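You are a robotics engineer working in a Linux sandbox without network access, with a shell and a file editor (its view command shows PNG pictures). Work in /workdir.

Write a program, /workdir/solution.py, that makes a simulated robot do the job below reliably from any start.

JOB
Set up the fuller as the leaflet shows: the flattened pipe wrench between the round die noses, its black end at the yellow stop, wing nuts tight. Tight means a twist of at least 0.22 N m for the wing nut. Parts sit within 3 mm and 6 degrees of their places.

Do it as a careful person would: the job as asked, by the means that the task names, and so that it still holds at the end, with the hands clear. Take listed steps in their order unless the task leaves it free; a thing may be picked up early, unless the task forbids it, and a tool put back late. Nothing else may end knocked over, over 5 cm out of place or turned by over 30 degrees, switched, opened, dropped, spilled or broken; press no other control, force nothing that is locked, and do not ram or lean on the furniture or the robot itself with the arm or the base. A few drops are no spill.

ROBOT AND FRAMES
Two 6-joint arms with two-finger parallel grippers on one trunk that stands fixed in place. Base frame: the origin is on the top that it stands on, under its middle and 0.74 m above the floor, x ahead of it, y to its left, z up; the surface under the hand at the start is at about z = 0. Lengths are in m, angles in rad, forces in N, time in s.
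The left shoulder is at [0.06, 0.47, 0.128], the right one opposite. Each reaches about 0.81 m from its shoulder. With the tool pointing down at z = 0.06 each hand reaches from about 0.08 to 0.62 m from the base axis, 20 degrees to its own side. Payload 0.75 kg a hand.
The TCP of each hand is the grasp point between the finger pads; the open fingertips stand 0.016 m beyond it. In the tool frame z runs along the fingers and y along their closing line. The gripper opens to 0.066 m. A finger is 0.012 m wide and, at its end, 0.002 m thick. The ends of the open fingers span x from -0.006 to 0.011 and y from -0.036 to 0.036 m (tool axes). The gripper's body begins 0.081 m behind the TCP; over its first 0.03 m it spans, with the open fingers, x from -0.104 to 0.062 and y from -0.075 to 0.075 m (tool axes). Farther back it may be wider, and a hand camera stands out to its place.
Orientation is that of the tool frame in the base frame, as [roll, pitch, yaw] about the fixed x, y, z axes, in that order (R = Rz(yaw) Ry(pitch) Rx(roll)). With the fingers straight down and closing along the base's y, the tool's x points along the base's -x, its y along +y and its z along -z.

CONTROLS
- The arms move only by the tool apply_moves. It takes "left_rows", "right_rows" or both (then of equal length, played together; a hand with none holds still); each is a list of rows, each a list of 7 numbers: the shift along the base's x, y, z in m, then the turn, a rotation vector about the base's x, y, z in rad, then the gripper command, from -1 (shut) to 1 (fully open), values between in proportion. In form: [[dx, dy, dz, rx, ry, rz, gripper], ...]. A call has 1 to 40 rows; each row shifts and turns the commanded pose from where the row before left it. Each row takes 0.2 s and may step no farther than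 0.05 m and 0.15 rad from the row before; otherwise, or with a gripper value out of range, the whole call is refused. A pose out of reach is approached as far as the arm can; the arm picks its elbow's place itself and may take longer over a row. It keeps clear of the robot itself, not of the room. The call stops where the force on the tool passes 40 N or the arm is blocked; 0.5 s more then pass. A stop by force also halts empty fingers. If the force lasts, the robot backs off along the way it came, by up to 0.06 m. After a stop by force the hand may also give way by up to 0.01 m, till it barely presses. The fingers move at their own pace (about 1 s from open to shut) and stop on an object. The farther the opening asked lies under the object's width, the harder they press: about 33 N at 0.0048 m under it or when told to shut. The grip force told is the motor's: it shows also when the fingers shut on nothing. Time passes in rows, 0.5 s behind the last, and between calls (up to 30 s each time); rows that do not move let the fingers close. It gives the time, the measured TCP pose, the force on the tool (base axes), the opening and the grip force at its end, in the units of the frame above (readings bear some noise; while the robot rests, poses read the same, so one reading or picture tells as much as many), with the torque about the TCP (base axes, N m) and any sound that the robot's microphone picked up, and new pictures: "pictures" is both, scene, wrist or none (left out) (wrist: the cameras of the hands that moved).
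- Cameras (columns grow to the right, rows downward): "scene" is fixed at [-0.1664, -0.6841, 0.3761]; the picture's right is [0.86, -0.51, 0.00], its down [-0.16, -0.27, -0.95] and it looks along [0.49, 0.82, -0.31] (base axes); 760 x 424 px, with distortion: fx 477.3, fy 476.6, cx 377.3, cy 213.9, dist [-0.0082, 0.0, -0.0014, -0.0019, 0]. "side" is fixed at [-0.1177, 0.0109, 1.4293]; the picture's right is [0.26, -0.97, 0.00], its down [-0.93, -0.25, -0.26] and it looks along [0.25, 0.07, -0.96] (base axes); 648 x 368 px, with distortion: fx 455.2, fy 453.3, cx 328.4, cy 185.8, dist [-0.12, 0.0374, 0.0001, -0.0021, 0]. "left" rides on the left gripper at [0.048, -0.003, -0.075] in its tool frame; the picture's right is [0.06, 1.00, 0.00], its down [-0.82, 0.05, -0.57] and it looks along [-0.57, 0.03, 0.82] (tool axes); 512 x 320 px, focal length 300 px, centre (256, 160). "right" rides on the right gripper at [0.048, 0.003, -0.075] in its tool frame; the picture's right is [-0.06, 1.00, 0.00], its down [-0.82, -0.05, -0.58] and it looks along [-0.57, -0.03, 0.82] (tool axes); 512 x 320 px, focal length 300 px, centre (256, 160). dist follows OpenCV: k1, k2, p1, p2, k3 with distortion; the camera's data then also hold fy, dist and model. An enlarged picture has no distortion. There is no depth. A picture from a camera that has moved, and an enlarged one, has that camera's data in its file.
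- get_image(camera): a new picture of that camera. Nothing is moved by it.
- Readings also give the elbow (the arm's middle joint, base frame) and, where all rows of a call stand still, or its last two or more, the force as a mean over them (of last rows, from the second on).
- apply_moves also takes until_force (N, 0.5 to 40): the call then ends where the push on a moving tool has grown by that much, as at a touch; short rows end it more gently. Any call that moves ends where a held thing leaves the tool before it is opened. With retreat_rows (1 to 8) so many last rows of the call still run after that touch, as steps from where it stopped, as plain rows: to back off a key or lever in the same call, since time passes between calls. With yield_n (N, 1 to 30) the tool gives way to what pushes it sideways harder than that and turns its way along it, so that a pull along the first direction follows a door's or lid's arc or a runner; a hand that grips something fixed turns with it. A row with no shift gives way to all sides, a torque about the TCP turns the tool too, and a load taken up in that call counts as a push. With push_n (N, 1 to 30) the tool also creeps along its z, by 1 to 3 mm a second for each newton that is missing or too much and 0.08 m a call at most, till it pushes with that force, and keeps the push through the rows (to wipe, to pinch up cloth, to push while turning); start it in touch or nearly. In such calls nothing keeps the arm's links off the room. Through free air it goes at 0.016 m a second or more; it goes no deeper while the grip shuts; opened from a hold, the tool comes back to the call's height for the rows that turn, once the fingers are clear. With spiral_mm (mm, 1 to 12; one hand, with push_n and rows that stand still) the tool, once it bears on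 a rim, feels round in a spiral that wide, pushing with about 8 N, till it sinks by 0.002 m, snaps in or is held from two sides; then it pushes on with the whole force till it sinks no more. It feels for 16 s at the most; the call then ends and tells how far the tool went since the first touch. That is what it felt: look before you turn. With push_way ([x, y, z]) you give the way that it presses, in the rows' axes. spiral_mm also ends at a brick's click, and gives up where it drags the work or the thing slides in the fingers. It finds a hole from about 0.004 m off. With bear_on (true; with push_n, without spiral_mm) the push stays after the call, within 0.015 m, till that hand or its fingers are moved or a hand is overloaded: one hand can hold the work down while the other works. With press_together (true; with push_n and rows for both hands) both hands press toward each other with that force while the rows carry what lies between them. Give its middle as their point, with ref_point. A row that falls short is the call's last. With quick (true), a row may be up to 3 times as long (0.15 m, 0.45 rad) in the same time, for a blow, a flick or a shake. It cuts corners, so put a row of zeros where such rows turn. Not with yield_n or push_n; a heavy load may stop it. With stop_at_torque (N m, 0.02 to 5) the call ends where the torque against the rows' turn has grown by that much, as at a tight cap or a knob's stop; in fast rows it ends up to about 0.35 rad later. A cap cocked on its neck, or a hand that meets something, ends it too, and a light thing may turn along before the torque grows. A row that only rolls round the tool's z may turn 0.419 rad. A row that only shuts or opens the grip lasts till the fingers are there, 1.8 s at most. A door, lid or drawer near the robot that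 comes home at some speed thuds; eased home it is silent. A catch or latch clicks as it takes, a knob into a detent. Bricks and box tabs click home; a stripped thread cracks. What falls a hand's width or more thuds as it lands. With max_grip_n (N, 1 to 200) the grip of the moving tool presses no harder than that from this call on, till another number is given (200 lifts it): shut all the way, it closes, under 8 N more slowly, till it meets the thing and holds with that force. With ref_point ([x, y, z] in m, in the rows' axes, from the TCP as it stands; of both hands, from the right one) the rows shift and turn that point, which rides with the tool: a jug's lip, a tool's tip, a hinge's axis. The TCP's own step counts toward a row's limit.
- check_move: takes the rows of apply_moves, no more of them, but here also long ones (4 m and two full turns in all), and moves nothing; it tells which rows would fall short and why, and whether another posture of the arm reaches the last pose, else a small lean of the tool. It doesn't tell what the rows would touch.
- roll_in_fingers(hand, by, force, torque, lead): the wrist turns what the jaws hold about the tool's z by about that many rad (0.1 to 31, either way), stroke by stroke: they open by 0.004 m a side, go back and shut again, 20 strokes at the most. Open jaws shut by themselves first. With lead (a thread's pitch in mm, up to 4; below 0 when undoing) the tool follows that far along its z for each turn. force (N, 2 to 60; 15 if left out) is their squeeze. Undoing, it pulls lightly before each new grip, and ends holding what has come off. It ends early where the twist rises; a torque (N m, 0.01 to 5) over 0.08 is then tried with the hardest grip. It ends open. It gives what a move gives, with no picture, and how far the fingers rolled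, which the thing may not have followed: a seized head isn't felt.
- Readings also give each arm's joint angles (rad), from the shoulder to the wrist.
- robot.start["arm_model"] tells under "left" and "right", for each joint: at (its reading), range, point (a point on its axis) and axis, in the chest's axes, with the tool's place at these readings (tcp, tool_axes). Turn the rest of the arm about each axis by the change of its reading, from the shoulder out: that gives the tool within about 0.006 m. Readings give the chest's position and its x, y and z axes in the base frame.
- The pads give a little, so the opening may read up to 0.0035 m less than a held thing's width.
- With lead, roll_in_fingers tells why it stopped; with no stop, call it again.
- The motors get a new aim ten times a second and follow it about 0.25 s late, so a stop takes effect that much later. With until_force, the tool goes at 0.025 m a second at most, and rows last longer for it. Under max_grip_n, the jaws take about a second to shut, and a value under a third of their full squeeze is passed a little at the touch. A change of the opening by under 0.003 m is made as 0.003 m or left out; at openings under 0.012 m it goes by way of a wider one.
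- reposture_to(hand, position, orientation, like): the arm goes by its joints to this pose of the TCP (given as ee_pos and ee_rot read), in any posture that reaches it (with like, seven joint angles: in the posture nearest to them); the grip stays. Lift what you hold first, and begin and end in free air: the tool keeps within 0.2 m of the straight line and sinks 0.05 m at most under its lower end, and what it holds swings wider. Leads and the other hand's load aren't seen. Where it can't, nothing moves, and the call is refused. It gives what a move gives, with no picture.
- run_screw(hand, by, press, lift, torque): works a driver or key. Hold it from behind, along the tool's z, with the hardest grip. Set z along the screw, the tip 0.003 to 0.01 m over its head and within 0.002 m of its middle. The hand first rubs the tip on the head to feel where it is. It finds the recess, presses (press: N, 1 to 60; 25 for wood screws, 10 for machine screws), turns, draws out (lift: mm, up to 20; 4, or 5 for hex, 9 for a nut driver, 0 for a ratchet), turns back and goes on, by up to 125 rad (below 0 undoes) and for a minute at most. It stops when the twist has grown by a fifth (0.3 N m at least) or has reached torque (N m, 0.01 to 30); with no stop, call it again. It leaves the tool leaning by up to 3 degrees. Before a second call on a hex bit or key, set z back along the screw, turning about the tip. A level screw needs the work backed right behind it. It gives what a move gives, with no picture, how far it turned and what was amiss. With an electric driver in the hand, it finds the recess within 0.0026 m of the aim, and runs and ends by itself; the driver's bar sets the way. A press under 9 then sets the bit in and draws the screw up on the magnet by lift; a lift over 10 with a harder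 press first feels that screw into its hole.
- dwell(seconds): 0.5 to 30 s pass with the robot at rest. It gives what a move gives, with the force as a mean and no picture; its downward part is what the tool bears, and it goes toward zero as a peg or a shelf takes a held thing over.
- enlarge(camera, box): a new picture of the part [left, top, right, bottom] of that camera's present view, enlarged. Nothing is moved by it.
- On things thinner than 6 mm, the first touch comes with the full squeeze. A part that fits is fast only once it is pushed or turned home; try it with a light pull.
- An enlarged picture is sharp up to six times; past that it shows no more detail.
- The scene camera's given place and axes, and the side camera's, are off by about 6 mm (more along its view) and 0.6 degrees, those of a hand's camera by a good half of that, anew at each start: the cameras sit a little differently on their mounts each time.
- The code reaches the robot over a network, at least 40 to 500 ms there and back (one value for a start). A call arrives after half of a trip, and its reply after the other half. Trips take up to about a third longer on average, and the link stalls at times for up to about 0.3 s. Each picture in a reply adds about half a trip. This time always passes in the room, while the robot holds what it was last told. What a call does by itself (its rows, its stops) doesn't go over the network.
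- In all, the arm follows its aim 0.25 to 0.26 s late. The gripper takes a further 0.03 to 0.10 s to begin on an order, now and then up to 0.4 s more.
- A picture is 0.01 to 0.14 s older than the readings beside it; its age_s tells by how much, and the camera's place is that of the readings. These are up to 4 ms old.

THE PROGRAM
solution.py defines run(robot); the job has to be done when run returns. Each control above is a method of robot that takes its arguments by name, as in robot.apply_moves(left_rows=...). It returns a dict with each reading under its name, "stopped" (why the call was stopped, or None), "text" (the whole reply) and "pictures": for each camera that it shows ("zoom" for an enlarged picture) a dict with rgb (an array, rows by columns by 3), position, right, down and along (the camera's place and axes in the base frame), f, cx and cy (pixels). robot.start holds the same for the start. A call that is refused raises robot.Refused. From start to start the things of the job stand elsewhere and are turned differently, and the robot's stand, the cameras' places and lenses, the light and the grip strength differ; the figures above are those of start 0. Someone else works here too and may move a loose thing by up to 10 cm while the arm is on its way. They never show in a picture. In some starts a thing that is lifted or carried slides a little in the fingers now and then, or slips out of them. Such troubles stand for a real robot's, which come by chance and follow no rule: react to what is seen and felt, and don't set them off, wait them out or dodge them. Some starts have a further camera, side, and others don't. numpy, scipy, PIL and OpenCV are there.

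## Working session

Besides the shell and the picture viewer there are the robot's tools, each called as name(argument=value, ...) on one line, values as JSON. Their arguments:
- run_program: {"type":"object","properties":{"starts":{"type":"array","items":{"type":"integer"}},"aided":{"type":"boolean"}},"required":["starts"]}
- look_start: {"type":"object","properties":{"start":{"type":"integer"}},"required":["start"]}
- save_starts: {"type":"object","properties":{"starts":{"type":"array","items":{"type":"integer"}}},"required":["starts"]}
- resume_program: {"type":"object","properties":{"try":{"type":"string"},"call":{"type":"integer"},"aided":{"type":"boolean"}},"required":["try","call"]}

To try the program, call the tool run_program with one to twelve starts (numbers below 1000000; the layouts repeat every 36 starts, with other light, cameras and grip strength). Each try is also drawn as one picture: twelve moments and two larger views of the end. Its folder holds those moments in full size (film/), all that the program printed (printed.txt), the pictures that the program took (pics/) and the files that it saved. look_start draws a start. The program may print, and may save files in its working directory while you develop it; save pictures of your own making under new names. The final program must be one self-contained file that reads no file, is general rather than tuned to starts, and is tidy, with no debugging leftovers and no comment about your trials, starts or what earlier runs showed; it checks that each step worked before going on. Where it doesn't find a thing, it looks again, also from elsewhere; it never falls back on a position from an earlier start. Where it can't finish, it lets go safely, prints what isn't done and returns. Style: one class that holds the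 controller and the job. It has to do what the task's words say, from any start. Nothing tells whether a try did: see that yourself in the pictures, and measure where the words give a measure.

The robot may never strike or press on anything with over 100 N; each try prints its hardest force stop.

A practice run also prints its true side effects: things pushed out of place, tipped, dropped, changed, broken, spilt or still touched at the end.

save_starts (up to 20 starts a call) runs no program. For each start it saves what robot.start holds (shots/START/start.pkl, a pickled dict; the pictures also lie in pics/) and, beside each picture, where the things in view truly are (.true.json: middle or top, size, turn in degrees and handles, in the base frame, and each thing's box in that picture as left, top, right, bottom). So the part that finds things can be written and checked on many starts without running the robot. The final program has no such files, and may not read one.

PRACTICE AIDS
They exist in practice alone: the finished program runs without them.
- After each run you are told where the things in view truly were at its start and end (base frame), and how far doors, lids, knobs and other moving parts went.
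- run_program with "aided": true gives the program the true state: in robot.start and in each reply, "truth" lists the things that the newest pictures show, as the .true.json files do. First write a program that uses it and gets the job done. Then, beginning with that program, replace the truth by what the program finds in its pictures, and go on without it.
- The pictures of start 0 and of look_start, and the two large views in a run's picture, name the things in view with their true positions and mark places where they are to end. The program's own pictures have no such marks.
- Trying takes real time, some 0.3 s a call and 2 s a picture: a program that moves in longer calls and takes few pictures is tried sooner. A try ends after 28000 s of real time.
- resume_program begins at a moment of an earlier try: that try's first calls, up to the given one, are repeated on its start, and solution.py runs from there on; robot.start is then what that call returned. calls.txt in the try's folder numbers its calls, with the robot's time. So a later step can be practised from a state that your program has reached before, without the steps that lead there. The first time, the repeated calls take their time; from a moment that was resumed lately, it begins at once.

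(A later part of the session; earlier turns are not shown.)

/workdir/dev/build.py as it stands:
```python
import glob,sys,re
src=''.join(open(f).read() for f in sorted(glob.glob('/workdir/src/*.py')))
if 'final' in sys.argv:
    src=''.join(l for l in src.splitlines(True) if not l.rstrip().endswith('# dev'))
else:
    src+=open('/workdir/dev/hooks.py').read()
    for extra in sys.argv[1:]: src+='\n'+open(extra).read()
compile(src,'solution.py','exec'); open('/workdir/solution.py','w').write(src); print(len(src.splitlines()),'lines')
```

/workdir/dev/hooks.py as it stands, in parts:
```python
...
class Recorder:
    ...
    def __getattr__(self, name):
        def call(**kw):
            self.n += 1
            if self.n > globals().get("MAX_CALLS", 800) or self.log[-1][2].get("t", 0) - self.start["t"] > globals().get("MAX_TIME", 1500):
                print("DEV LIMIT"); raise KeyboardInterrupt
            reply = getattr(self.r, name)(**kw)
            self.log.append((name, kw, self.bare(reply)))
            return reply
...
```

```bash
cd /workdir; cat src/j_handle.py src/z_run.py
```

```text
    # ------------------------------------------------------------ taking and placing

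    def pick(self, part, leg, rise):
        hand, grasp, grip = leg.hand, leg.grasp, leg.start.grip
        part.frame = planned = leg.start.frame
        self.travel(hand, self.nearest_joints(hand, backed(planned @ grip, 0.07), 0.6))
        for distance, reach, least in ((0.03, 40, FAINT), (0, 24, 0.22), (0, 15, 0.17)):
            if not self.sight(part, self.look(hand), reach, least * (0.6 if part.examined else 1)):
                raise self.lost(part, "it is not where it was")
            if length(gap(planned, part.frame) * (1, 1, 0, 0, 0, 0.08)) > 0.025:
                raise Setback("it has moved")
            if distance == 0 and hand.opening != leg.start.opening:
                self.set_opening(hand, leg.start.opening)
            self.trim(hand, backed(part.frame @ grip, distance), 3 * MM if distance else 1.5 * MM)
        miss = gap(np.eye(4), inverse(raised(part.frame @ grip, -leg.start.lift)) @ self.tool(hand) @ pose(PAD)) - np.r_[PAD, 0, 0, 0]
        self.set_opening(hand, 0)
        self.trace("grip", part.name, miss * 1e3, self.width(hand) * 1e3, grasp.width * 1e3)  # dev
        if abs(self.width(hand) - grasp.width + 1.5 * MM) > 4 * MM:
            self.set_opening(hand, leg.start.opening)
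            raise self.lost(part, "the fingers did not close on it")
        hand.grasp = inverse(grasp.frame @ nudged(pose(PAD), miss * (1, 0, 1, 0, 1, 0)) @ pose(-PAD))
        hand.held, hand.pinch, hand.roll_play = part, self.width(hand), 0.7 * part.play + abs(leg.start.lean) / 2
        part.home, part.frame, part.examined = part.frame, None, []
        self.line(hand, raised(self.tool(hand), rise), 0.007)

    def lost(self, part, why):
        part.last, part.frame = part.frame, None
        return Setback(why)

    def load(self, hand):
        """The pose of the part that a hand holds."""
        frame = self.tool(hand) @ hand.grasp
        if self.width(hand) < min(hand.pinch - 5 * MM, 0.012):
            hand.held.last, hand.held = frame, None
            raise Setback("it slipped out of the fingers")
        return frame

    def measure(self, hand):
        """See how the part sits in the fingers, and how the hand stands to the base. Tells whether the part showed plainly."""
        view, model = self.look(hand), hand.held.model
        expected, tool, others = self.load(hand), self.tool(hand), self.others()
        freedoms = np.c_[np.r_[tool[:3, :3], np.zeros((3, 3))], twists(tool[:3, :3].T, carry(tool, PAD), expected[:3, 3])]
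        firm, loose = (np.linalg.inv(freedoms @ np.diag(np.r_[shift, 0.4 * MM, shift, hand.roll_play * DEG, angle, 0.7 * DEG] ** 2) @ freedoms.T)
                       for shift, angle in ((0.7 * MM, 0.7 * DEG), (4 * MM, 10 * DEG)))
        pivoted = [tool @ pose(PAD) @ spun(Y * angle * DEG) @ pose(-PAD) @ hand.grasp for angle in (6, -6, 13, -13, 22, -22)]
        found = refit(view, model, expected, firm, loose, others, pivoted)
        self.snap(view, "held %s %s" % (hand.held.name, found.note), model, found.frame, others, found.support, gap(inverse(tool) @ expected, inverse(tool) @ found.frame))  # dev
        if found.support > 0.25:
            hand.grasp = inverse(tool) @ found.frame
        self.reanchor(view, [(model, self.load(hand))])
        return found.support > FAINT

    def reanchor(self, view, extra=()):
        others = self.others(self.base) + list(extra)
        before = self.tool(view.hand)  # dev
        anchored = self.anchor(view, others)
        self.snap(view, "base %s" % anchored, self.base.model, self.base.frame, others, getattr(view, "support", 0), gap(before, self.tool(view.hand)))  # dev
        return anchored

    def steer(self, hand, frame, tolerance):
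        """Bring the held part to a pose."""
        self.trim(hand, frame @ inverse(hand.grasp), tolerance, hand.grasp[:3, 3])

    def lower(self, hand, place, entry):
        """Let the held part down into a place, feeling round where it bears on a rim. Tells whether it got to the bottom."""
        stuck = 0
        while stuck < 3:
            miss = gap(place, self.load(hand))
            inside = miss[2] < entry - 3 * MM
            step = np.r_[miss[:2] * inside, max(miss[2] - (0.014 if inside else 0.009), -0.005 if entry else -0.003)]
            self.line(hand, nudged(place, step) @ inverse(hand.grasp), 0.004, touching=True)
            height = gap(place, self.load(hand))[2]
            self.trace("lower", gap(place, self.load(hand)) * 1e3, np.array(self.now[hand.name + "_ft_force"]))  # dev
            if height < (2 * MM if self.bears(hand) else 3 * MM):
                return True
            if height > miss[2] - 2 * MM or self.bears(hand) and height > step[2] + 4 * MM:
                if height < 7 * MM and entry > 0.01 or not entry:
                    return False
                stuck += 1
                self.send(hand, rows_through(hand.arm, [hand.joints] * 6, 0), push_n=6, spiral_mm=5, push_way=[0, 0, -1])
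                hand.slack = np.zeros(6)
                self.trace("spiral", gap(place, self.load(hand)) * 1e3)  # dev
                if gap(place, self.load(hand))[2] > height - 2 * MM:
                    return False
        return False

    def let_go(self, hand, opening):
        part = hand.held
        part.frame, hand.held = self.load(hand), None
        self.set_opening(hand, opening)
        self.line(hand, backed(self.tool(hand), 0.045))
        self.set_opening(hand, OPEN)

    def set_down(self, hand, hold):
        """Stand the held part on the table."""
        part = hand.held
        self.travel(hand, self.nearest_joints(hand, raised(hold.frame, 0.02) @ inverse(hand.grasp), 0.603))
        self.measure(hand)
        self.steer(hand, raised(hold.frame, 0.005), 3 * MM)
        self.lower(hand, hold.frame, 0)
        self.let_go(hand, hold.opening)
        part.frame, part.floor, part.play = raised(part.frame, -lowest(part.model, part.frame)), 0.0, 1

    def hover(self, hand, seat, step, tolerance):
        """Look, and bring the held part to where this step (in the base's axes) takes it from its seat."""
        self.measure(hand)
        self.trace("hover", gap(self.base.frame @ seat, self.load(hand)) * 1e3)  # dev
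        if clearance(self.base.frame @ seat @ inverse(hand.grasp), hand.pinch, self.obstacles()) < -2 * MM:
            raise Setback("it has shifted in the fingers")
        self.steer(hand, self.base.frame @ nudged(seat, step), tolerance)

    def feed(self, hand, seat):
        """Put the held part down into its pocket or over its studs."""
        entry = hand.held.kind.entry
        for attempt in range(4):
            for height in (0.01, 0.004):
                self.hover(hand, seat, Z * (entry + height), 1.2 * MM)
            if self.lower(hand, self.base.frame @ seat, entry):
                return
            self.trace("RETRY")  # dev
            self.line(hand, raised(self.tool(hand), entry + 0.016 - gap(self.base.frame @ seat, self.load(hand))[2]), 0.006)
        raise Setback("it does not go in")

    def lay(self, hand, seat):
        """Lay the wrench into the rest: short of the stop and nose first, then up against the stop and down.
        The push slants, since an arm gives most the way that its waist swings it."""
        radius = (self.tool(hand)[:3, 3] - hand.arm.points[1]) @ self.base.frame[:3, :3]
        way = X - Y * np.clip(0.45 * radius[0] / radius[1], -0.35, 0.35)
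        for short, height, dip, tolerance in ((4, 23, 0, 2), (3.3, 11.5, 2.5, 1.2), (1.3, 4.5, 1, 0.8)):
            if height * MM < gap(self.base.frame @ seat, self.load(hand))[2] + 8 * MM:
                self.hover(hand, seat, np.r_[(height * Z - short * way) * MM, 0, dip * DEG, 0], tolerance * MM)
        pushed = [self.base.frame @ nudged(seat, (3.5 * way + height * Z) * MM) @ inverse(hand.grasp) for height in (4, 4, -2.5)]
        self.glide(hand, [self.nearest_joints(hand, frame) for frame in pushed], 0.003, touching=True)

    def insert(self, hand, hold, goal):
        """Put the held part in its place on the base, and see that it sits there."""
        part, seat = hand.held, inverse(self.base.frame) @ hold.frame
        if apart(part.kind, hold.frame, self.load(hand)) > 0.015:
            self.travel(hand, self.nearest_joints(hand, raised(hold.frame, part.kind.entry + 0.02) @ inverse(hand.grasp), 0.603))
        (self.lay if part.name == "wrench" else self.feed)(hand, seat)
        self.trace("seated", gap(self.base.frame @ seat, self.load(hand)) * 1e3)  # dev
        self.let_go(hand, hold.opening)
        part.goal, part.seat, part.frame, part.leeway = goal, seat, self.base.frame @ seat, 1 if part.name == "wrench" else 3
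        self.inspect(part, [self.look(hand)])

    def inspect(self, part, views=()):
        """See that a part sits at its seat, if need be from other sides. Where it does not, it counts as loose again."""
        found, points = None, 0.3 * part.model.corners + 0.35 * (part.model.corners.min(axis=0) + part.model.corners.max(axis=0))
        for view in itertools.chain(views, self.views_of(carry(part.frame, part.model.middle), 0.2, 2)):
            self.reanchor(view)
            others = self.others(part)
            play = ([2 * MM] * 2, 0.5 * MM, [0.5 * DEG] * 2, 2 * DEG) if part.name == "wrench" else ([0.4 * MM] * 2, 2 * MM, [1 * DEG] * 3)
            found = refit(view, part.model, part.frame, spread_of(*play), spread_of([3 * MM] * 3, [5 * DEG] * 3), others, [raised(part.frame, 5 * MM)])
            spin = gap(part.frame, found.frame) * (0, 0, 0, 0, 0, len(part.kind.goals) > 1)
            offset = np.linalg.norm(carry(found.frame, points) - carry(nudged(part.frame, spin), points), axis=1).max()
            self.snap(view, "SITS %s %s off %.1f" % (part.name, found.note, offset * 1e3), part.model, found.frame, others, found.support, gap(part.frame, found.frame))  # dev
            if found.support > FAINT and offset < 2.3 * MM:
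                part.seat = nudged(part.seat, spin)
                part.frame = self.base.frame @ part.seat
                return
        self.unseat(part, found.frame if found and found.support > FAINT else None)
        raise Setback("it does not sit in its place")

    def unseat(self, part, frame):
        """Count a part as loose again: at this pose, or lost."""
        part.last, part.frame, part.goal, part.seat, part.leeway, part.tight = part.frame, frame, None, None, 1, False
        part.floor = lowest(part.model, part.last if frame is None else frame)

    # ------------------------------------------------------------ the wing nuts

    def watch_nut(self, hand, nut):
        """See how high a nut is on its stud and where its wings point."""
        view = self.look(hand)
        self.reanchor(view)
        prior, others = spread_of([0.3 * MM] * 2, 2 * MM, [0.5 * DEG] * 2, 30 * DEG), self.others(nut)
        found = max((fit(view, nut.model, nut.frame @ spun(Z * angle * DEG), nut.frame, prior, (8, 5, 3, 2, 2), others)
                     for angle in (0, 15, 30, 45, 60, -15, -30)), key=lambda one: one.support)
        self.snap(view, "nut %.1f" % (found.frame[2, 3] * 1e3), nut.model, found.frame, others, found.support, gap(nut.frame, found.frame))  # dev
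        if found.support > 0.18:
            nut.seat = pose((*nut.goal[:2, 3], found.frame[2, 3]), heading(inverse(self.base.frame) @ found.frame)[:3, :3])
            nut.frame = self.base.frame @ nut.seat
        elif nut.seat[2, 3] > nut.goal[2, 3] - PITCH:
            self.unseat(nut, None)
            raise Setback("the nut does not show on its stud")

    def swing(self, hand, nut, angle, sink=0.0, **options):
        """Turn the hand about a nut's stud, clockwise from above, and go down by sink. Tells whether it got all the way."""
        start = heading(pose(nut.frame[:3, 3], self.tool(hand)[:3, :3] @ NUT_GRIP[:3, :3].T))
        shares = np.linspace(0, 1, int(abs(angle) / 0.3) + 2)[1:]
        frames = [raised(start, -sink * min(4 * share, 1)) @ spun(-Z * angle * share) @ NUT_GRIP for share in shares]
        return self.glide(hand, [self.nearest_joints(hand, frame) for frame in frames], 0.04, **options)

    def first_grip(self, hand, nut):
        """The one of the two grips on a nut's hub that leaves the wrist the most room to turn it."""
        grips = [nut.frame @ alike @ NUT_GRIP for alike in nut.kind.alike]
        return min(grips, key=lambda grip: abs(self.wound(hand, self.joints_for(hand, grip)) + 1.3))

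    def wound(self, hand, joints=None):
        """How far the wrist is rolled, clockwise from above."""
        return -hand.side * (hand.joints if joints is None else joints)[5]

    def twist(self, hand):
        return self.now[hand.name + "_moment"][2]

    def tighten(self, nut):
        """Run a nut down its stud by half turns, and tighten it."""
        hand = min(self.hands, key=lambda one: self.strain(one, self.first_grip(one, nut)))
        self.make_room(hand)
        self.travel(hand, self.nearest_joints(hand, backed(self.first_grip(hand, nut), 0.035)))
        frictions, heights = [], []
        while len(heights) < 5 or len(heights) < 20 and heights[-1] < heights[-5] - PITCH / 2:
            self.watch_nut(hand, nut)
            heights.append(nut.seat[2, 3] - NUT_SEAT)
            grip = self.first_grip(hand, nut)
            if abs(self.joints_for(hand, grip)[5] - hand.joints[5]) > 1:
                self.glide(hand, [np.r_[hand.joints[:5], self.joints_for(hand, grip)[5]]], 0.04)
            self.trim(hand, grip, 2 * MM)
            self.set_opening(hand, 0)
            before = self.wound(hand)
            free = self.swing(hand, nut, min(2.95 - before, np.pi), 6 * MM if heights[-1] > 7.5 * MM else PITCH / 2,
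                              touching=True, stop_at_torque=TIGHTENING, quick=bool(2.2 * MM < heights[-1] < 7.5 * MM))
            if free:
                frictions.append(self.twist(hand))
            else:
                nut.tight = self.snug(hand, np.median(frictions or [0.3]))
            turned = self.wound(hand) - before
            self.trace("stroke", len(heights), turned, free, self.twist(hand), self.width(hand) * 1e3, gap(grip, self.tool(hand))[:3] * 1e3)  # dev
            nut.seat = raised(nut.seat, -PITCH * turned / (2 * np.pi)) @ spun(-Z * turned)
            nut.frame = self.base.frame @ nut.seat
            self.set_opening(hand, OPEN)
            if not free:
                break
            self.swing(hand, nut, self.wound(hand, self.joints_for(hand, self.first_grip(hand, nut))) - self.wound(hand), quick=True)
        self.line(hand, backed(self.tool(hand), 0.035))
        self.watch_nut(hand, nut)
        nut.tight = nut.tight and nut.seat[2, 3] < NUT_SEAT + 2 * MM
        if not nut.tight:
            raise Setback("the nut is not tight")

    def snug(self, hand, friction):
        """Turn on in small steps until the wrist bears the full twist, then ease off. Tells whether it did."""
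        for step in range(12):
            self.trace("snug", self.twist(hand), friction, hand.joints[5])  # dev
            if self.twist(hand) > friction + TIGHTENING or self.wound(hand) > hand.arm.limits[5, 1]:
                break
            self.send(hand, [[0, 0, 0, *(0.04 * self.reading(hand)[:3, 2]).tolist(), -1]])
        tight = self.twist(hand) > friction + TIGHTENING
        self.send(hand, [[0, 0, 0, *(-0.12 * self.reading(hand)[:3, 2]).tolist(), -1]])
        return tight

    # ------------------------------------------------------------ the job

    def shift(self, parts, goals, direct):
        """Take one of the parts one leg nearer to one of the goals."""
        starts = [(part, self.pickings(part, self.obstacles(part))) for part in parts]
        options = [(leg, part) for part, holds in starts for goal in goals for leg in self.plan(part, holds, goal, direct)]
        options.sort(key=lambda option: option[0].cost)
        leg, part = next((option for option in options[:40] if self.possible(option[0])), (None, None))
        if leg is None:
            raise self.lost(parts[0], "no hand can take it")
        self.trace("LEG", part.name, leg.hand.name, leg.cost, leg.goal is not None, leg.grasp.width * 1e3, np.degrees(np.arccos(-(leg.end.frame @ leg.grasp.frame)[2, 2].clip(-1, 1))))  # dev
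        self.mishaps[leg.hand.name, leg.grasp.width, part.kind.paint] += 1
        only_askew = part.name == "wrench" and leg.goal is not None and length(gap(leg.end.frame, part.frame) * (1, 1, 3, 0.1, 0.1, 0.1)) < 0.012
        self.pick(part, leg, 3 * MM if only_askew else 0.028 + part.kind.entry * (part.floor > 0.01))
        if not self.measure(leg.hand) and part.play > 1:
            raise Setback("it sits askew in the fingers")
        if leg.goal is None:
            self.set_down(leg.hand, leg.end)
        else:
            self.insert(leg.hand, leg.end, leg.goal)
        self.mishaps.clear()

    def in_the_way(self, kind, goal):
        """The loose parts of other kinds that stand at or under the place where a part is to go."""
        place = cKDTree(carry(self.base.frame @ goal, kind.model.skin)[:, :2])
        return [part for part in self.parts if part.kind is not kind and part.goal is None and part.frame is not None
                and place.query(carry(part.frame, part.model.skin)[:, :2])[0].min() < 0.014]

    def recover(self):
        """After a setback, put down whatever is held, to be looked at afresh, and bring the open hands up."""
        for hand in self.hands:
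            for way in (self.put_aside, self.put_straight_down):
                part = hand.held
                with suppress(Setback):
                    if part:
                        self.load(hand)
                        way(hand)
                        part.last, part.frame = part.frame, None
            if hand.opening < 0.01:
                self.set_opening(hand, self.width(hand) + 0.02)
            if self.tool(hand)[2, 3] < 0.14:
                self.line(hand, backed(self.tool(hand), 0.045))
            if hand.opening < OPEN:
                self.set_opening(hand, OPEN)

    def put_aside(self, hand):
        """Stand the held part on the nearest free spot that the hand can reach as it holds it."""
        kind, obstacles = hand.held.kind, self.obstacles()
        grasp = Record(frame=inverse(hand.grasp), width=hand.pinch)
        for lying in kind.stances:
            spots = itertools.islice(self.free_spots(kind, lying, [(hand, 0.48)], obstacles), 30)
            hold = min((self.hold(hand, kind, grasp, spot, 0.025, obstacles) for spot in spots), key=lambda one: one.cost)
            if hold.cost < np.inf:
                return self.set_down(hand, hold)
        raise Setback("there is no room for it")

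    def put_straight_down(self, hand):
        frame = self.load(hand)
        self.lower(hand, raised(frame, -lowest(hand.held.model, frame)), 0)
        self.let_go(hand, hand.pinch + 0.016)

    def advance(self, name):
        """Do the next thing that the parts of one kind need. Tells whether they are done."""
        kind, parts = self.kinds[name], [part for part in self.parts if part.name == name]
        goals = [goal for goal in kind.goals if not any(part.goal is goal for part in parts)]
        slack = [part for part in parts if name == "wing nut" and part.goal is not None and not part.tight]
        loose = [part for part in parts if part.goal is None]
        found = [part for part in loose if part.frame is not None]
        blockers = [part for goal in goals for part in self.in_the_way(kind, goal)]
        self.checkpoint(name)  # dev
        if slack:
            self.tighten(slack[0])
        elif len(found) < len(loose):
            self.search(next(part for part in loose if part.frame is None))
        elif blockers:
            self.shift(blockers[:1], blockers[0].kind.goals[:1], False)
        elif loose:
            self.shift(found, goals, True)
        return not slack and not loose

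    def install(self, name):
        """Bring the parts of one kind to their places. Gives what went wrong last if that does not work out."""
        trouble = "it takes too many moves"
        for attempt in range(8 + 6 * len(self.kinds[name].goals)):
            try:
                if self.advance(name):
                    return None
            except Setback as setback:
                trouble = str(setback)
                self.trace("SETBACK", setback)  # dev
                self.recover()
        return trouble

    def check_wrench(self):
        """Nothing holds the wrench in its place, so see that it still lies there, and push it back if not."""
        with suppress(Setback):
            self.inspect(next(part for part in self.parts if part.name == "wrench"))
        return self.install("wrench")

    def work(self):
        self.survey(self.parts)
        names = list(self.kinds)
        for index, name in enumerate(names):
            trouble = self.install(name) if self.base.frame is not None else "the base is nowhere to be seen"
            if not trouble and name in ("sleeve", "wing nut", "long die"):
                trouble = self.check_wrench()
            if trouble:
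                print(f"Not done: {', '.join(names[index:])} ({name}: {trouble}).")
                break
        for hand in self.hands:
            with suppress(Setback):
                self.park(hand)


def run(robot):
    Fitter(robot).work()
```

```bash
cd /workdir; sed -i 's/"MAX_CALLS", 800/"MAX_CALLS", 1300/; s/"MAX_TIME", 1500/"MAX_TIME", 2600/' dev/hooks.py; python3 dev/build.py; cat src/c_vision.py | head -380
```

```text
1826 lines


# ---------------------------------------------------------------- pictures

# Each paint against the table's colour: mean and spread of warmth, greenness and lightness (logarithms).
PAINTS = {BLUE: ((-0.68, -0.06, -0.47), (0.11, 0.04, 0.3)), YELLOW: ((0.4, 0.15, -0.25), (0.14, 0.06, 0.3)),
          GREEN: ((-0.32, 0.16, -0.5), (0.1, 0.06, 0.3)), RED: ((0.18, -0.29, -0.47), (0.15, 0.08, 0.3)),
          BRASS: ((0.34, 0.085, -0.3), (0.11, 0.055, 0.35)), BLACK: ((-0.31, -0.06, -0.68), (0.1, 0.04, 0.2)),
          STEEL: ((-0.29, -0.04, -0.18), (0.1, 0.035, 0.25)), WOOD: ((0.11, -0.035, -0.38), (0.06, 0.03, 0.2)),
          PAPER: ((-0.3, -0.03, 0.25), (0.08, 0.035, 0.2))}
# The warmth and greenness that all paints fade to in the shade.
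HAZE = (-0.35, -0.05)
# How well a model has to explain a picture.
CONVINCING, FAINT, DOUBTFUL = 0.42, 0.3, 0.2


def camera_of(picture):
    u, _, v = np.linalg.svd(np.c_[picture["right"], picture["down"], picture["along"]])
    return pose(picture["position"], u @ v)


def project(view, points):
    """Pixels of points that are given in the camera's frame."""
    return points[..., :2] / np.maximum(points[..., 2:], 0.005) * view.focal + view.centre


def rays(view, pixels):
    return np.c_[(pixels - view.centre) / view.focal, np.ones(len(pixels))] @ view.frame[:3, :3].T


def on_level(view, pixels, height):
    """Where the pixels' rays meet a level plane."""
    ways = rays(view, pixels)
    return view.frame[:3, 3] + ways * (height - view.frame[2, 3]) / np.minimum(ways[:, 2:], -0.02)


def sample(image, pixels):
    flat = pixels.reshape(-1, 2).astype(np.float32)
    padded = np.pad(flat, ((0, 1024 - len(flat) % 1024), (0, 0))).reshape(-1, 1024, 2)
    values = cv2.remap(image, padded, None, cv2.INTER_LINEAR).reshape(-1, *image.shape[2:])
    return values[:len(flat)].reshape(*pixels.shape[:-1], *image.shape[2:])


def finger_points(points, side, width):
    return (points + Y * width / 2) * (1, side, 1)


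def make_view(picture, frame, mount, width, table):
    """A hand camera's picture, prepared for fitting. Mount is the camera's pose in the tool frame."""
    rgb = cv2.GaussianBlur(picture["rgb"].astype(np.float32), (0, 0), 0.8) / np.float32(table)
    view = Record(rgb=rgb, focal=picture["f"], centre=np.array([picture["cx"], picture["cy"]]) - 0.5, frame=frame, blurred={})
    free = np.ones(rgb.shape[:2], np.uint8)
    for side, points in itertools.product(BOTH, FINGER):
        pixels = project(view, carry(inverse(mount), finger_points(points, side, width)))
        cv2.fillConvexPoly(free, cv2.convexHull(pixels.round().astype(np.int32)), 0)
    view.free = cv2.erode(free, np.ones((5, 5), np.uint8), borderValue=0).astype(np.float32)
    red, green, blue = np.moveaxis(np.log(rgb + 0.01), 2, 0)
    hues, lightness, view.likeness = (red - blue, green - (red + blue) / 2), (red + green + blue) / 3, {}
    for paint, (mean, spread) in PAINTS.items():
        lighter = lightness - mean[2]
        misses = [(hue - own - 0.7 * (own - haze) * np.minimum(lighter, 0)) / sigma for hue, own, haze, sigma in zip(hues, mean, HAZE, spread)]
        view.likeness[paint] = 1 / (1 + (sum(miss ** 2 for miss in misses + [lighter / spread[2]]) / 4) ** 3)
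    return view


def likeness(view, pixels, paints):
    """How well the picture matches each row's paint at that row's pixels."""
    result = np.zeros(pixels.shape[:-1], np.float32)
    for paint in np.unique(paints).astype(int):
        result[paints == paint] = sample(view.likeness[paint], pixels[paints == paint])
    return result


def unhidden(view, model, frame, points, others):
    """Which of a model's points the view shows, with the fingers, the model itself and other things in the way."""
    seen = carry(inverse(view.frame) @ frame, points)
    shown = (seen[:, 2] > 0.02) & (sample(view.free, project(view, seen)) > 0.99)
    for other, place in [(model, frame)] + list(others):
        into = inverse(place)
        shown[shown] = ~hidden(other.solids, carry(into @ frame, points[shown]), carry(into, view.frame[:3, 3]))
    return shown


def outline(view, model, frame, others=()):
    """The edge samples that a view shows: their points and pixels, outward normals in the picture, and paints."""
    edges = model.edges
    to_eye = carry(inverse(frame), view.frame[:3, 3]) - edges[:, :3]
    first, second = (to_eye * edges[:, 6:9]).sum(axis=1) > 0, (to_eye * edges[:, 9:12]).sum(axis=1) > 0
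    keep = np.where(model.smooth, first != second, first | second)
    keep[keep] = unhidden(view, model, frame, edges[keep, :3], others)
    edges, into = edges[keep], inverse(view.frame) @ frame
    pixels, ahead, outside = (project(view, carry(into, edges[:, :3] + 1e-4 * way))
                              for way in (0, edges[:, 3:6], edges[:, 6:9] + edges[:, 9:12]))
    normals = unit(ahead - pixels)[:, ::-1] * (1, -1)
    normals *= np.where((normals * (outside - pixels)).sum(axis=1, keepdims=True) < 0, -1, 1)
    weights = np.clip(np.linalg.norm(ahead - pixels, axis=1) * model.spacing / 1e-4 / 4, 0.05, 1)
    return Record(points=edges[:, :3], pixels=pixels, normals=normals, paints=edges[:, 12], rim=(first != second)[keep], weights=weights)


def seek(view, line, reach):
    """For each edge sample, the offset (px) along its normal to the likeliest edge in the picture, and the trust in it."""
    steps = np.arange(-reach - 2, reach + 2.01, 0.5)
    pixels = line.pixels[:, None] + steps[:, None] * line.normals[:, None]
    along = line.normals[:, None, ::-1] * (1, -1)
    profile = sum(sample(view.rgb, pixels + shift * along) for shift in (-1.5, 0, 1.5)) / 3
    slope = np.linalg.norm(profile[:, 2:] - profile[:, :-2], axis=2)
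    before, peak, after = slope[:, 2:-4], slope[:, 3:-3], slope[:, 4:-2]
    painted = likeness(view, pixels, line.paints)
    inner, outer = painted[:, :-8], painted[:, 8:]
    match = np.where(line.rim[:, None], inner * (1 - 0.6 * outer), 0.7 * np.maximum(inner, outer))
    trust = peak ** 2 / (peak ** 2 + 0.02 ** 2) * (0.2 + 0.8 * match) * (peak >= before) * (peak > after)
    trust *= sample(view.free, pixels[:, 4:-4]) > 0.99
    best = (trust * np.exp(-0.5 * (steps[4:-4] / (0.6 * reach)) ** 2)).argmax(axis=1)
    rows = np.arange(len(best))
    before, peak, after = before[rows, best], peak[rows, best], after[rows, best]
    return steps[4:-4][best] + 0.25 * (before - after) / np.minimum(before - 2 * peak + after, -1e-9), trust[rows, best]


def pull(view, points, normals, pivot):
    """How far (px) points move along their normals for each part of a step of their thing about the pivot."""
    seen = carry(inverse(view.frame), points)
    slope = (np.c_[normals, -(normals * seen[:, :2]).sum(axis=1) / seen[:, 2]] * view.focal / seen[:, 2:]) @ view.frame[:3, :3].T
    return np.c_[slope, np.cross(points - pivot, slope)]


def spread_of(*sigmas):
    """The information matrix of independent errors."""
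    return np.diag(1 / np.hstack(sigmas) ** 2)


def fit(view, model, frame, expected, prior, reaches=(6, 4, 3, 2, 2), others=()):
    """Pull a model from a first pose onto a view's edges, held by the prior to the pose that is expected."""
    seen, support, count = np.zeros((6, 6)), 0.0, 0.0
    for reach in reaches:
        line = outline(view, model, frame, others)
        count = line.weights.sum()
        if count < 3:
            return Record(frame=frame, seen=np.zeros((6, 6)), support=0.0, count=count)
        offsets, trust = seek(view, line, reach)
        slopes = pull(view, carry(frame, line.points), line.normals, frame[:3, 3])
        noise = 1.0 + 0.25 * reach
        step = np.zeros(6)
        for scale in (0.6 * reach, 0.35 * reach, 0.3 * reach):
            misses = offsets - slopes @ step
            weights = line.weights * trust / (1 + (misses / scale) ** 2) ** 2 / noise ** 2
            seen = slopes.T @ (slopes * weights[:, None])
            step = np.linalg.solve(seen + prior, slopes.T @ (weights * offsets) + prior @ gap(frame, expected))
        frame = nudged(frame, step)
        support = (line.weights * trust * np.exp(-0.5 * (misses / 0.9) ** 2)).sum() / count
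    return Record(frame=frame, seen=seen, support=support, count=count)


def coverage(view, model, frame, others=()):
    """The share of a model's shown faces that have their paint, and the share of its front that is shown."""
    to_eye = unit(carry(inverse(frame), view.frame[:3, 3]) - model.faces[:, :3])
    facing = (to_eye * model.faces[:, 3:6]).sum(axis=1)
    faces, facing = model.faces[facing > 0], facing[facing > 0]
    shown = unhidden(view, model, frame, faces[:, :3], others)
    if not shown.any():
        return 0.0, 0.0
    pixels = project(view, carry(inverse(view.frame) @ frame, faces[shown, :3]))
    return np.average(likeness(view, pixels, faces[shown, 6]), weights=facing[shown]), facing[shown].sum() / facing.sum()


def slide(view, model, frame, reach, others=(), count=1):
    """Scores and poses, best first, that lay the model on the picture when it is shifted across it by up to reach px."""
    line = outline(view, model, frame, others)
    line = Record(**{name: values[::len(line.pixels) // 120 + 1] for name, values in vars(line).items()})
    if len(line.pixels) < 6:
        return []
    level = int(np.clip(np.log2(reach / 6), 0, 3))
    step = 1.25 * 2 ** level
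    offsets = step * np.arange(-(reach // step), reach // step + 1)
    shifts = np.dstack(np.meshgrid(offsets, offsets))
    pixels = line.pixels[:, None, None] + shifts
    normals = line.normals[:, None, None] * max(step, 1.6)
    if level not in view.blurred:
        view.blurred[level] = cv2.GaussianBlur(view.rgb, (0, 0), 0.35 * step)
    contrast = np.linalg.norm(np.subtract(*sample(view.blurred[level], np.array([pixels + 0.7 * normals, pixels - 0.7 * normals]))), axis=-1)
    inner, outer = likeness(view, pixels - normals, line.paints), likeness(view, pixels + normals, line.paints)
    match = np.where(line.rim[:, None, None], inner * (1 - 0.6 * outer), 0.7 * np.maximum(inner, outer))
    free = sample(view.free, pixels) * line.weights[:, None, None]
    scores = (free * contrast / (contrast + 0.06) * (0.2 + 0.8 * match)).sum(axis=0) / (free.sum(axis=0) + 0.3 * line.weights.sum())
    peaks = np.flatnonzero(scores >= cv2.dilate(scores, np.ones((5, 5))))
    depth = carry(inverse(view.frame) @ frame, line.points)[:, 2].mean()
    return [(scores.flat[peak], nudged(frame, view.frame[:3, :2] @ shifts.reshape(-1, 2)[peak] * depth / view.focal))
            for peak in peaks[np.argsort(-scores.ravel()[peaks])[:count]]]


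def refit(view, model, expected, firm, loose, others, guesses=()):
    """The model fitted where it is expected under the firm prior; or round there under the loose one, if that fits clearly better."""
    stayed = fit(view, model, expected, expected, firm, (5, 3, 2, 2), others)
    starts = [expected, *guesses] + [frame for _, frame in slide(view, model, expected, 30, others, 2)]
    moved = max((fit(view, model, start, expected, loose, (12, 8, 5, 3, 2, 2), others) for start in starts), key=lambda one: one.support)
    stayed.note = moved.note = "%.2f %.2f%s" % (stayed.support, moved.support, " SLID" * bool(moved.support > stayed.support + 0.08))  # dev
    return moved if moved.support > stayed.support + 0.08 else stayed


def rate(view, model, frame, others, floor=0.0, play=1, reaches=(5, 3, 2, 2)):
    """A model fitted near a pose, standing on a floor and tilting by about play degrees, and how convincing that is."""
    prior = spread_of([8 * MM] * 2, 2 * MM, [play * DEG] * 2, 8 * DEG)
    found = fit(view, model, frame, raised(frame, floor - lowest(model, frame)), prior, reaches, others)
    painted, found.shown = coverage(view, model, found.frame, others)
    found.score = found.support * np.sqrt(painted)
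    found.painted = painted  # dev
    return found


def confirm(views, model, frame, others, floor=0.0, play=1):
    """A find: the score of a pose over all views that show it, and that pose as the best of them sees it."""
    fits = []
    for view in views:
        distance = length(frame[:3, 3] - view.frame[:3, 3])
        if distance < 0.7 and coverage(view, model, frame, others)[1] > 0.35:
            found = rate(view, model, frame, others, floor)
            fits.append((found.shown ** 2 * (0.4 / max(distance, 0.2)) ** 2, found))
    score = sum(weight * found.score for weight, found in fits) / (sum(weight for weight, _ in fits) + 0.15)
    best = max(fits, key=lambda one: one[0] * one[1].score ** 2)[1].frame if fits else frame
    return Record(score=score, frame=best, floor=floor, play=play)


def settle(views, model, frame, others):
    """The find for a thing that may lie any way and on top of others, from a pose that suits the first of the views."""
    ray = frame[:3, 3] - views[0].frame[:3, 3]
    frame = max((nudged(frame, ray / ray[2] * height) for height in np.arange(0, 0.03, 0.005)),
                key=lambda start: sum(score for view in views[1:] for score, _ in slide(view, model, start, 6)))
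    prior = spread_of([8 * MM] * 2, 5 * MM, [15 * DEG] * 3)
    for view in views * 2:
        found = fit(view, model, frame, frame, prior, (6, 4, 3, 2), others)
        frame, prior = found.frame, np.linalg.inv(np.linalg.inv(prior + found.seen) + np.diag(np.r_[[1.5 * MM] * 3, [1.5 * DEG] * 3] ** 2))
    return confirm(views, model, frame, others, max(lowest(model, frame), 0), 5)


def sunk(model, frame, others):
    """The share of a thing that would be inside others. The rack is left out, as its model has no slots."""
    inside = [depth_in(piece, carry(inverse(place) @ frame, model.skin)) > 3 * MM
              for other, place in others for piece in other.solids if piece.paint != WOOD]
    return np.any(inside, axis=0).mean()


def patches(view, paint, masks):
    """The middle and the area (px) of each patch of a paint outside the masks, which are solids with their poses."""
    mask = ((view.likeness[paint] > 0.5) & (view.free > 0.5)).astype(np.uint8)
    for piece, frame in masks:
        seen = carry(inverse(view.frame) @ frame, piece.points)
        if seen[:, 2].max() > 0.05:
            corners = cv2.convexHull(np.clip(project(view, seen), -9e3, 9e3).round().astype(np.int32))
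            cv2.fillConvexPoly(mask, corners, 0)
            cv2.polylines(mask, [corners], True, 0, 5)
    mask = cv2.morphologyEx(cv2.morphologyEx(mask, cv2.MORPH_CLOSE, np.ones((3, 3))), cv2.MORPH_OPEN, np.ones((3, 3)))
    _, _, stats, middles = cv2.connectedComponentsWithStats(mask)
    return list(zip(middles[1:], stats[1:, cv2.CC_STAT_AREA]))


def clues(views, kind, masks):
    """The patches over the bench that have a kind's paint and about its size, the plainest first."""
    found = []
    for view in views:
        for middle, area in patches(view, kind.paint, masks):
            place = on_level(view, middle[None], kind.key[2])[0]
            distance = length(place - view.frame[:3, 3])
            share = area * (distance / view.focal) ** 2 / kind.area
            if 0.15 < share < 2.2 and distance < 0.7 and -0.17 < place[0] < 0.62 and abs(place[1]) < 0.65:
                found.append(Record(view=view, middle=middle, place=place, size=np.sqrt(area), plainness=min(share, 0.9) / distance))
    return sorted(found, key=lambda clue: -clue.plainness)


def guesses(clue, kind, stances, others):
    """Poses on the table that would explain a clue, the likeliest first."""
    found = []
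    for lying in stances:
        for yaw in np.arange(0, 2 * np.pi / (kind.turns if abs(lying[2, 2]) > 0.99 else 1) - 1e-6, 15 * DEG):
            frame = spun(Z * yaw) @ lying
            key = carry(frame, kind.key)
            frame = nudged(frame, on_level(clue.view, clue.middle[None], key[2])[0] - key)
            found += slide(clue.view, kind.model, frame, max(10, 0.55 * clue.size), others)
    return [frame for _, frame in sorted(found, key=lambda guess: -guess[0])]


def apart(kind, one, other):
    return length(carry(one, kind.model.middle) - carry(other, kind.model.middle))


def distinct(kind, finds):
    """The best find at each place, best first."""
    finds = sorted(finds, key=lambda find: -find.score)
    return [find for index, find in enumerate(finds) if all(apart(kind, find.frame, better.frame) > 0.02 for better in finds[:index])]


def spot(views, kind, others, stances, wanted=1):
    """The finds of things of a kind that lie on the table in one of the stances, best first."""
    finds, tried, prior = [], [], spread_of([0.02] * 2, 2 * MM, [1 * DEG] * 2, 15 * DEG)
    for clue in clues(views, kind, [(piece, frame) for model, frame in others for piece in model.solids]):
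        explained = any(find.score > CONVINCING and length((clue.place - carry(find.frame, kind.key))[:2]) < 0.02 + np.sqrt(kind.area) / 2 for find in finds)
        if explained or sum(length(clue.place - place) < 0.025 for place in tried) >= 3 or len(tried) >= 12 * wanted:
            continue
        tried.append(clue.place)
        near = [fit(clue.view, kind.model, frame, frame, prior, (12, 8, 5) if clue.size > 25 else (5,), others).frame
                for frame in guesses(clue, kind, stances, others)[:4]]
        fits = [rate(clue.view, kind.model, frame, others) for frame in near]
        if fits:
            finds.append(confirm(views, kind.model, max(fits, key=lambda found: found.score * found.shown ** 0.25).frame, others))
    return distinct(kind, finds)


def scrutinise(views, kind, others, stances):
    """The finds, in close views from several sides, of things of a kind that lie about like one of the stances, on whatever it is."""
    hue, finds, tried = np.array(PAINTS[kind.paint][0][:2]), [], []
    masks = [(piece, frame) for model, frame in others for piece in model.solids if length(hue - PAINTS[piece.paint][0][:2]) < 0.15]
    for clue in clues(views, kind, masks):
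        if sum(length(clue.place - place) < 0.025 for place in tried) < 2 and len(tried) < 5:
            tried.append(clue.place)
            ordered = sorted(views, key=lambda view: view is not clue.view)
            finds += [settle(ordered, kind.model, frame, others) for frame in guesses(clue, kind, stances, ())[:4 + len(stances) // 4]]
    return finds


def table_colour(pictures):
    pixels = np.vstack([picture["rgb"][:80:2, ::2].reshape(-1, 3) for picture in pictures]).astype(float) + 1
    warmth = np.log(pixels[:, 0] / pixels[:, 2])
    counts, bounds = np.histogram(warmth, np.arange(-0.1, 0.9, 0.01))
    commonest = bounds[np.convolve(counts, np.ones(9), "same").argmax()]
    return np.median(pixels[abs(warmth - commonest) < 0.08], axis=0)


def find_leaflet(views):
    """The pose at which the leaflet's front covers the most paper, and has the least just outside its rim."""
    across, up = (grid.ravel() for grid in np.meshgrid(np.linspace(-1.1, 1.1, 12), np.linspace(-0.1, 1.1, 8)))
    foot, top = np.array(LEAFLET_PROFILE[:2]) * MM
    points = np.c_[foot[0] + up * (top[0] - foot[0]), across * LEAFLET_HALF_WIDTH * MM, up * top[1]]
    inside = (abs(across) < 1) & (up > 0) & (up < 1)
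    best, spans = np.array([0.62, 0.0, 0.0]), np.array([0.21, 0.35, 35 * DEG])
    for _ in range(3):
        trials = best + spans * np.array(list(itertools.product(np.linspace(-1, 1, 11), repeat=3)))
        placed = np.array([carry(pose((x, y, 0), turn(Z * yaw)), points) for x, y, yaw in trials])
        scores = np.zeros(len(trials))
        for view in views:
            pixels = project(view, carry(inverse(view.frame), placed))
            paper = sample(cv2.blur(cv2.dilate(view.likeness[PAPER], np.ones((5, 5))), (13, 13)), pixels)
            scores += (sample(view.free, pixels) * np.where(inside, paper - 0.4, -0.7 * paper)).sum(axis=1)
        best, spans = trials[scores.argmax()], spans / 3.5
    return pose((*best[:2], 0), turn(Z * best[2])) if scores.max() > 5 else None


def fit_mount(pictures, mount, width):
    """The camera's true pose in the tool frame, from the outline of the open fingers in its pictures."""
    grey = cv2.GaussianBlur(np.mean([picture["rgb"].mean(axis=2) for picture in pictures], axis=0).astype(np.float32), (0, 0), 0.7)
    view = Record(focal=pictures[0]["f"], centre=np.array([pictures[0]["cx"], pictures[0]["cy"]]) - 0.5, frame=np.eye(4))
    shares = np.linspace(0.1, 0.9, 12)[:, None]
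    lines = [(side, finger_points(a + shares * (b - a), side, width)) for side in BOTH for a, b in FINGER_LINES]
    points, prior = np.vstack([line for _, line in lines]), spread_of([4 * MM] * 3, [0.3 * DEG] * 3)
    tool = inverse(mount)
    for reach in (36, 30, 20, 12, 8, 4, 3, 2):
        pixels = project(view, carry(tool, points))
        ends = pixels.reshape(len(lines), -1, 2)
        normals = np.repeat(unit(ends[:, -1] - ends[:, 0])[:, ::-1] * (1, -1) * [[side] for side, _ in lines], len(shares), axis=0)
        steps = np.arange(-reach, reach + 0.01, 0.25)
        places = pixels[:, None] + steps[:, None] * normals[:, None]
        profile, inside = sample(grey, places), sample(np.ones_like(grey), places) > 0.99
        rise = np.log((profile[:, 6:] + 1) / (profile[:, :-6] + 1)) * inside[:, 6:] * inside[:, :-6]
        rise = rise if reach > 4 else rise * (profile[:, 6:] + profile[:, :-6])
        offsets, found = steps[3:-3][rise.argmax(axis=1)], rise.max(axis=1) > 0.3 * np.median(rise.max(axis=1))
        slopes, step = pull(view, carry(tool, points), normals, np.zeros(3)), np.zeros(6)
        about_camera = np.r_[np.zeros(3), gap(tool, inverse(mount))[3:]]
        about_camera[:3] = (inverse(mount) @ inverse(tool))[:3, 3]
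        for scale in (1.0, 0.4, 0.2, 0.1):
            weights = found / (1 + ((offsets - slopes @ step) / (scale * reach + 0.2)) ** 2) ** 2
            step = np.linalg.solve(slopes.T @ (slopes * weights[:, None]) + prior, slopes.T @ (weights * offsets) + prior @ about_camera)
        tool = pose(step[:3], turn(step[3:])) @ tool
    return inverse(tool)
```

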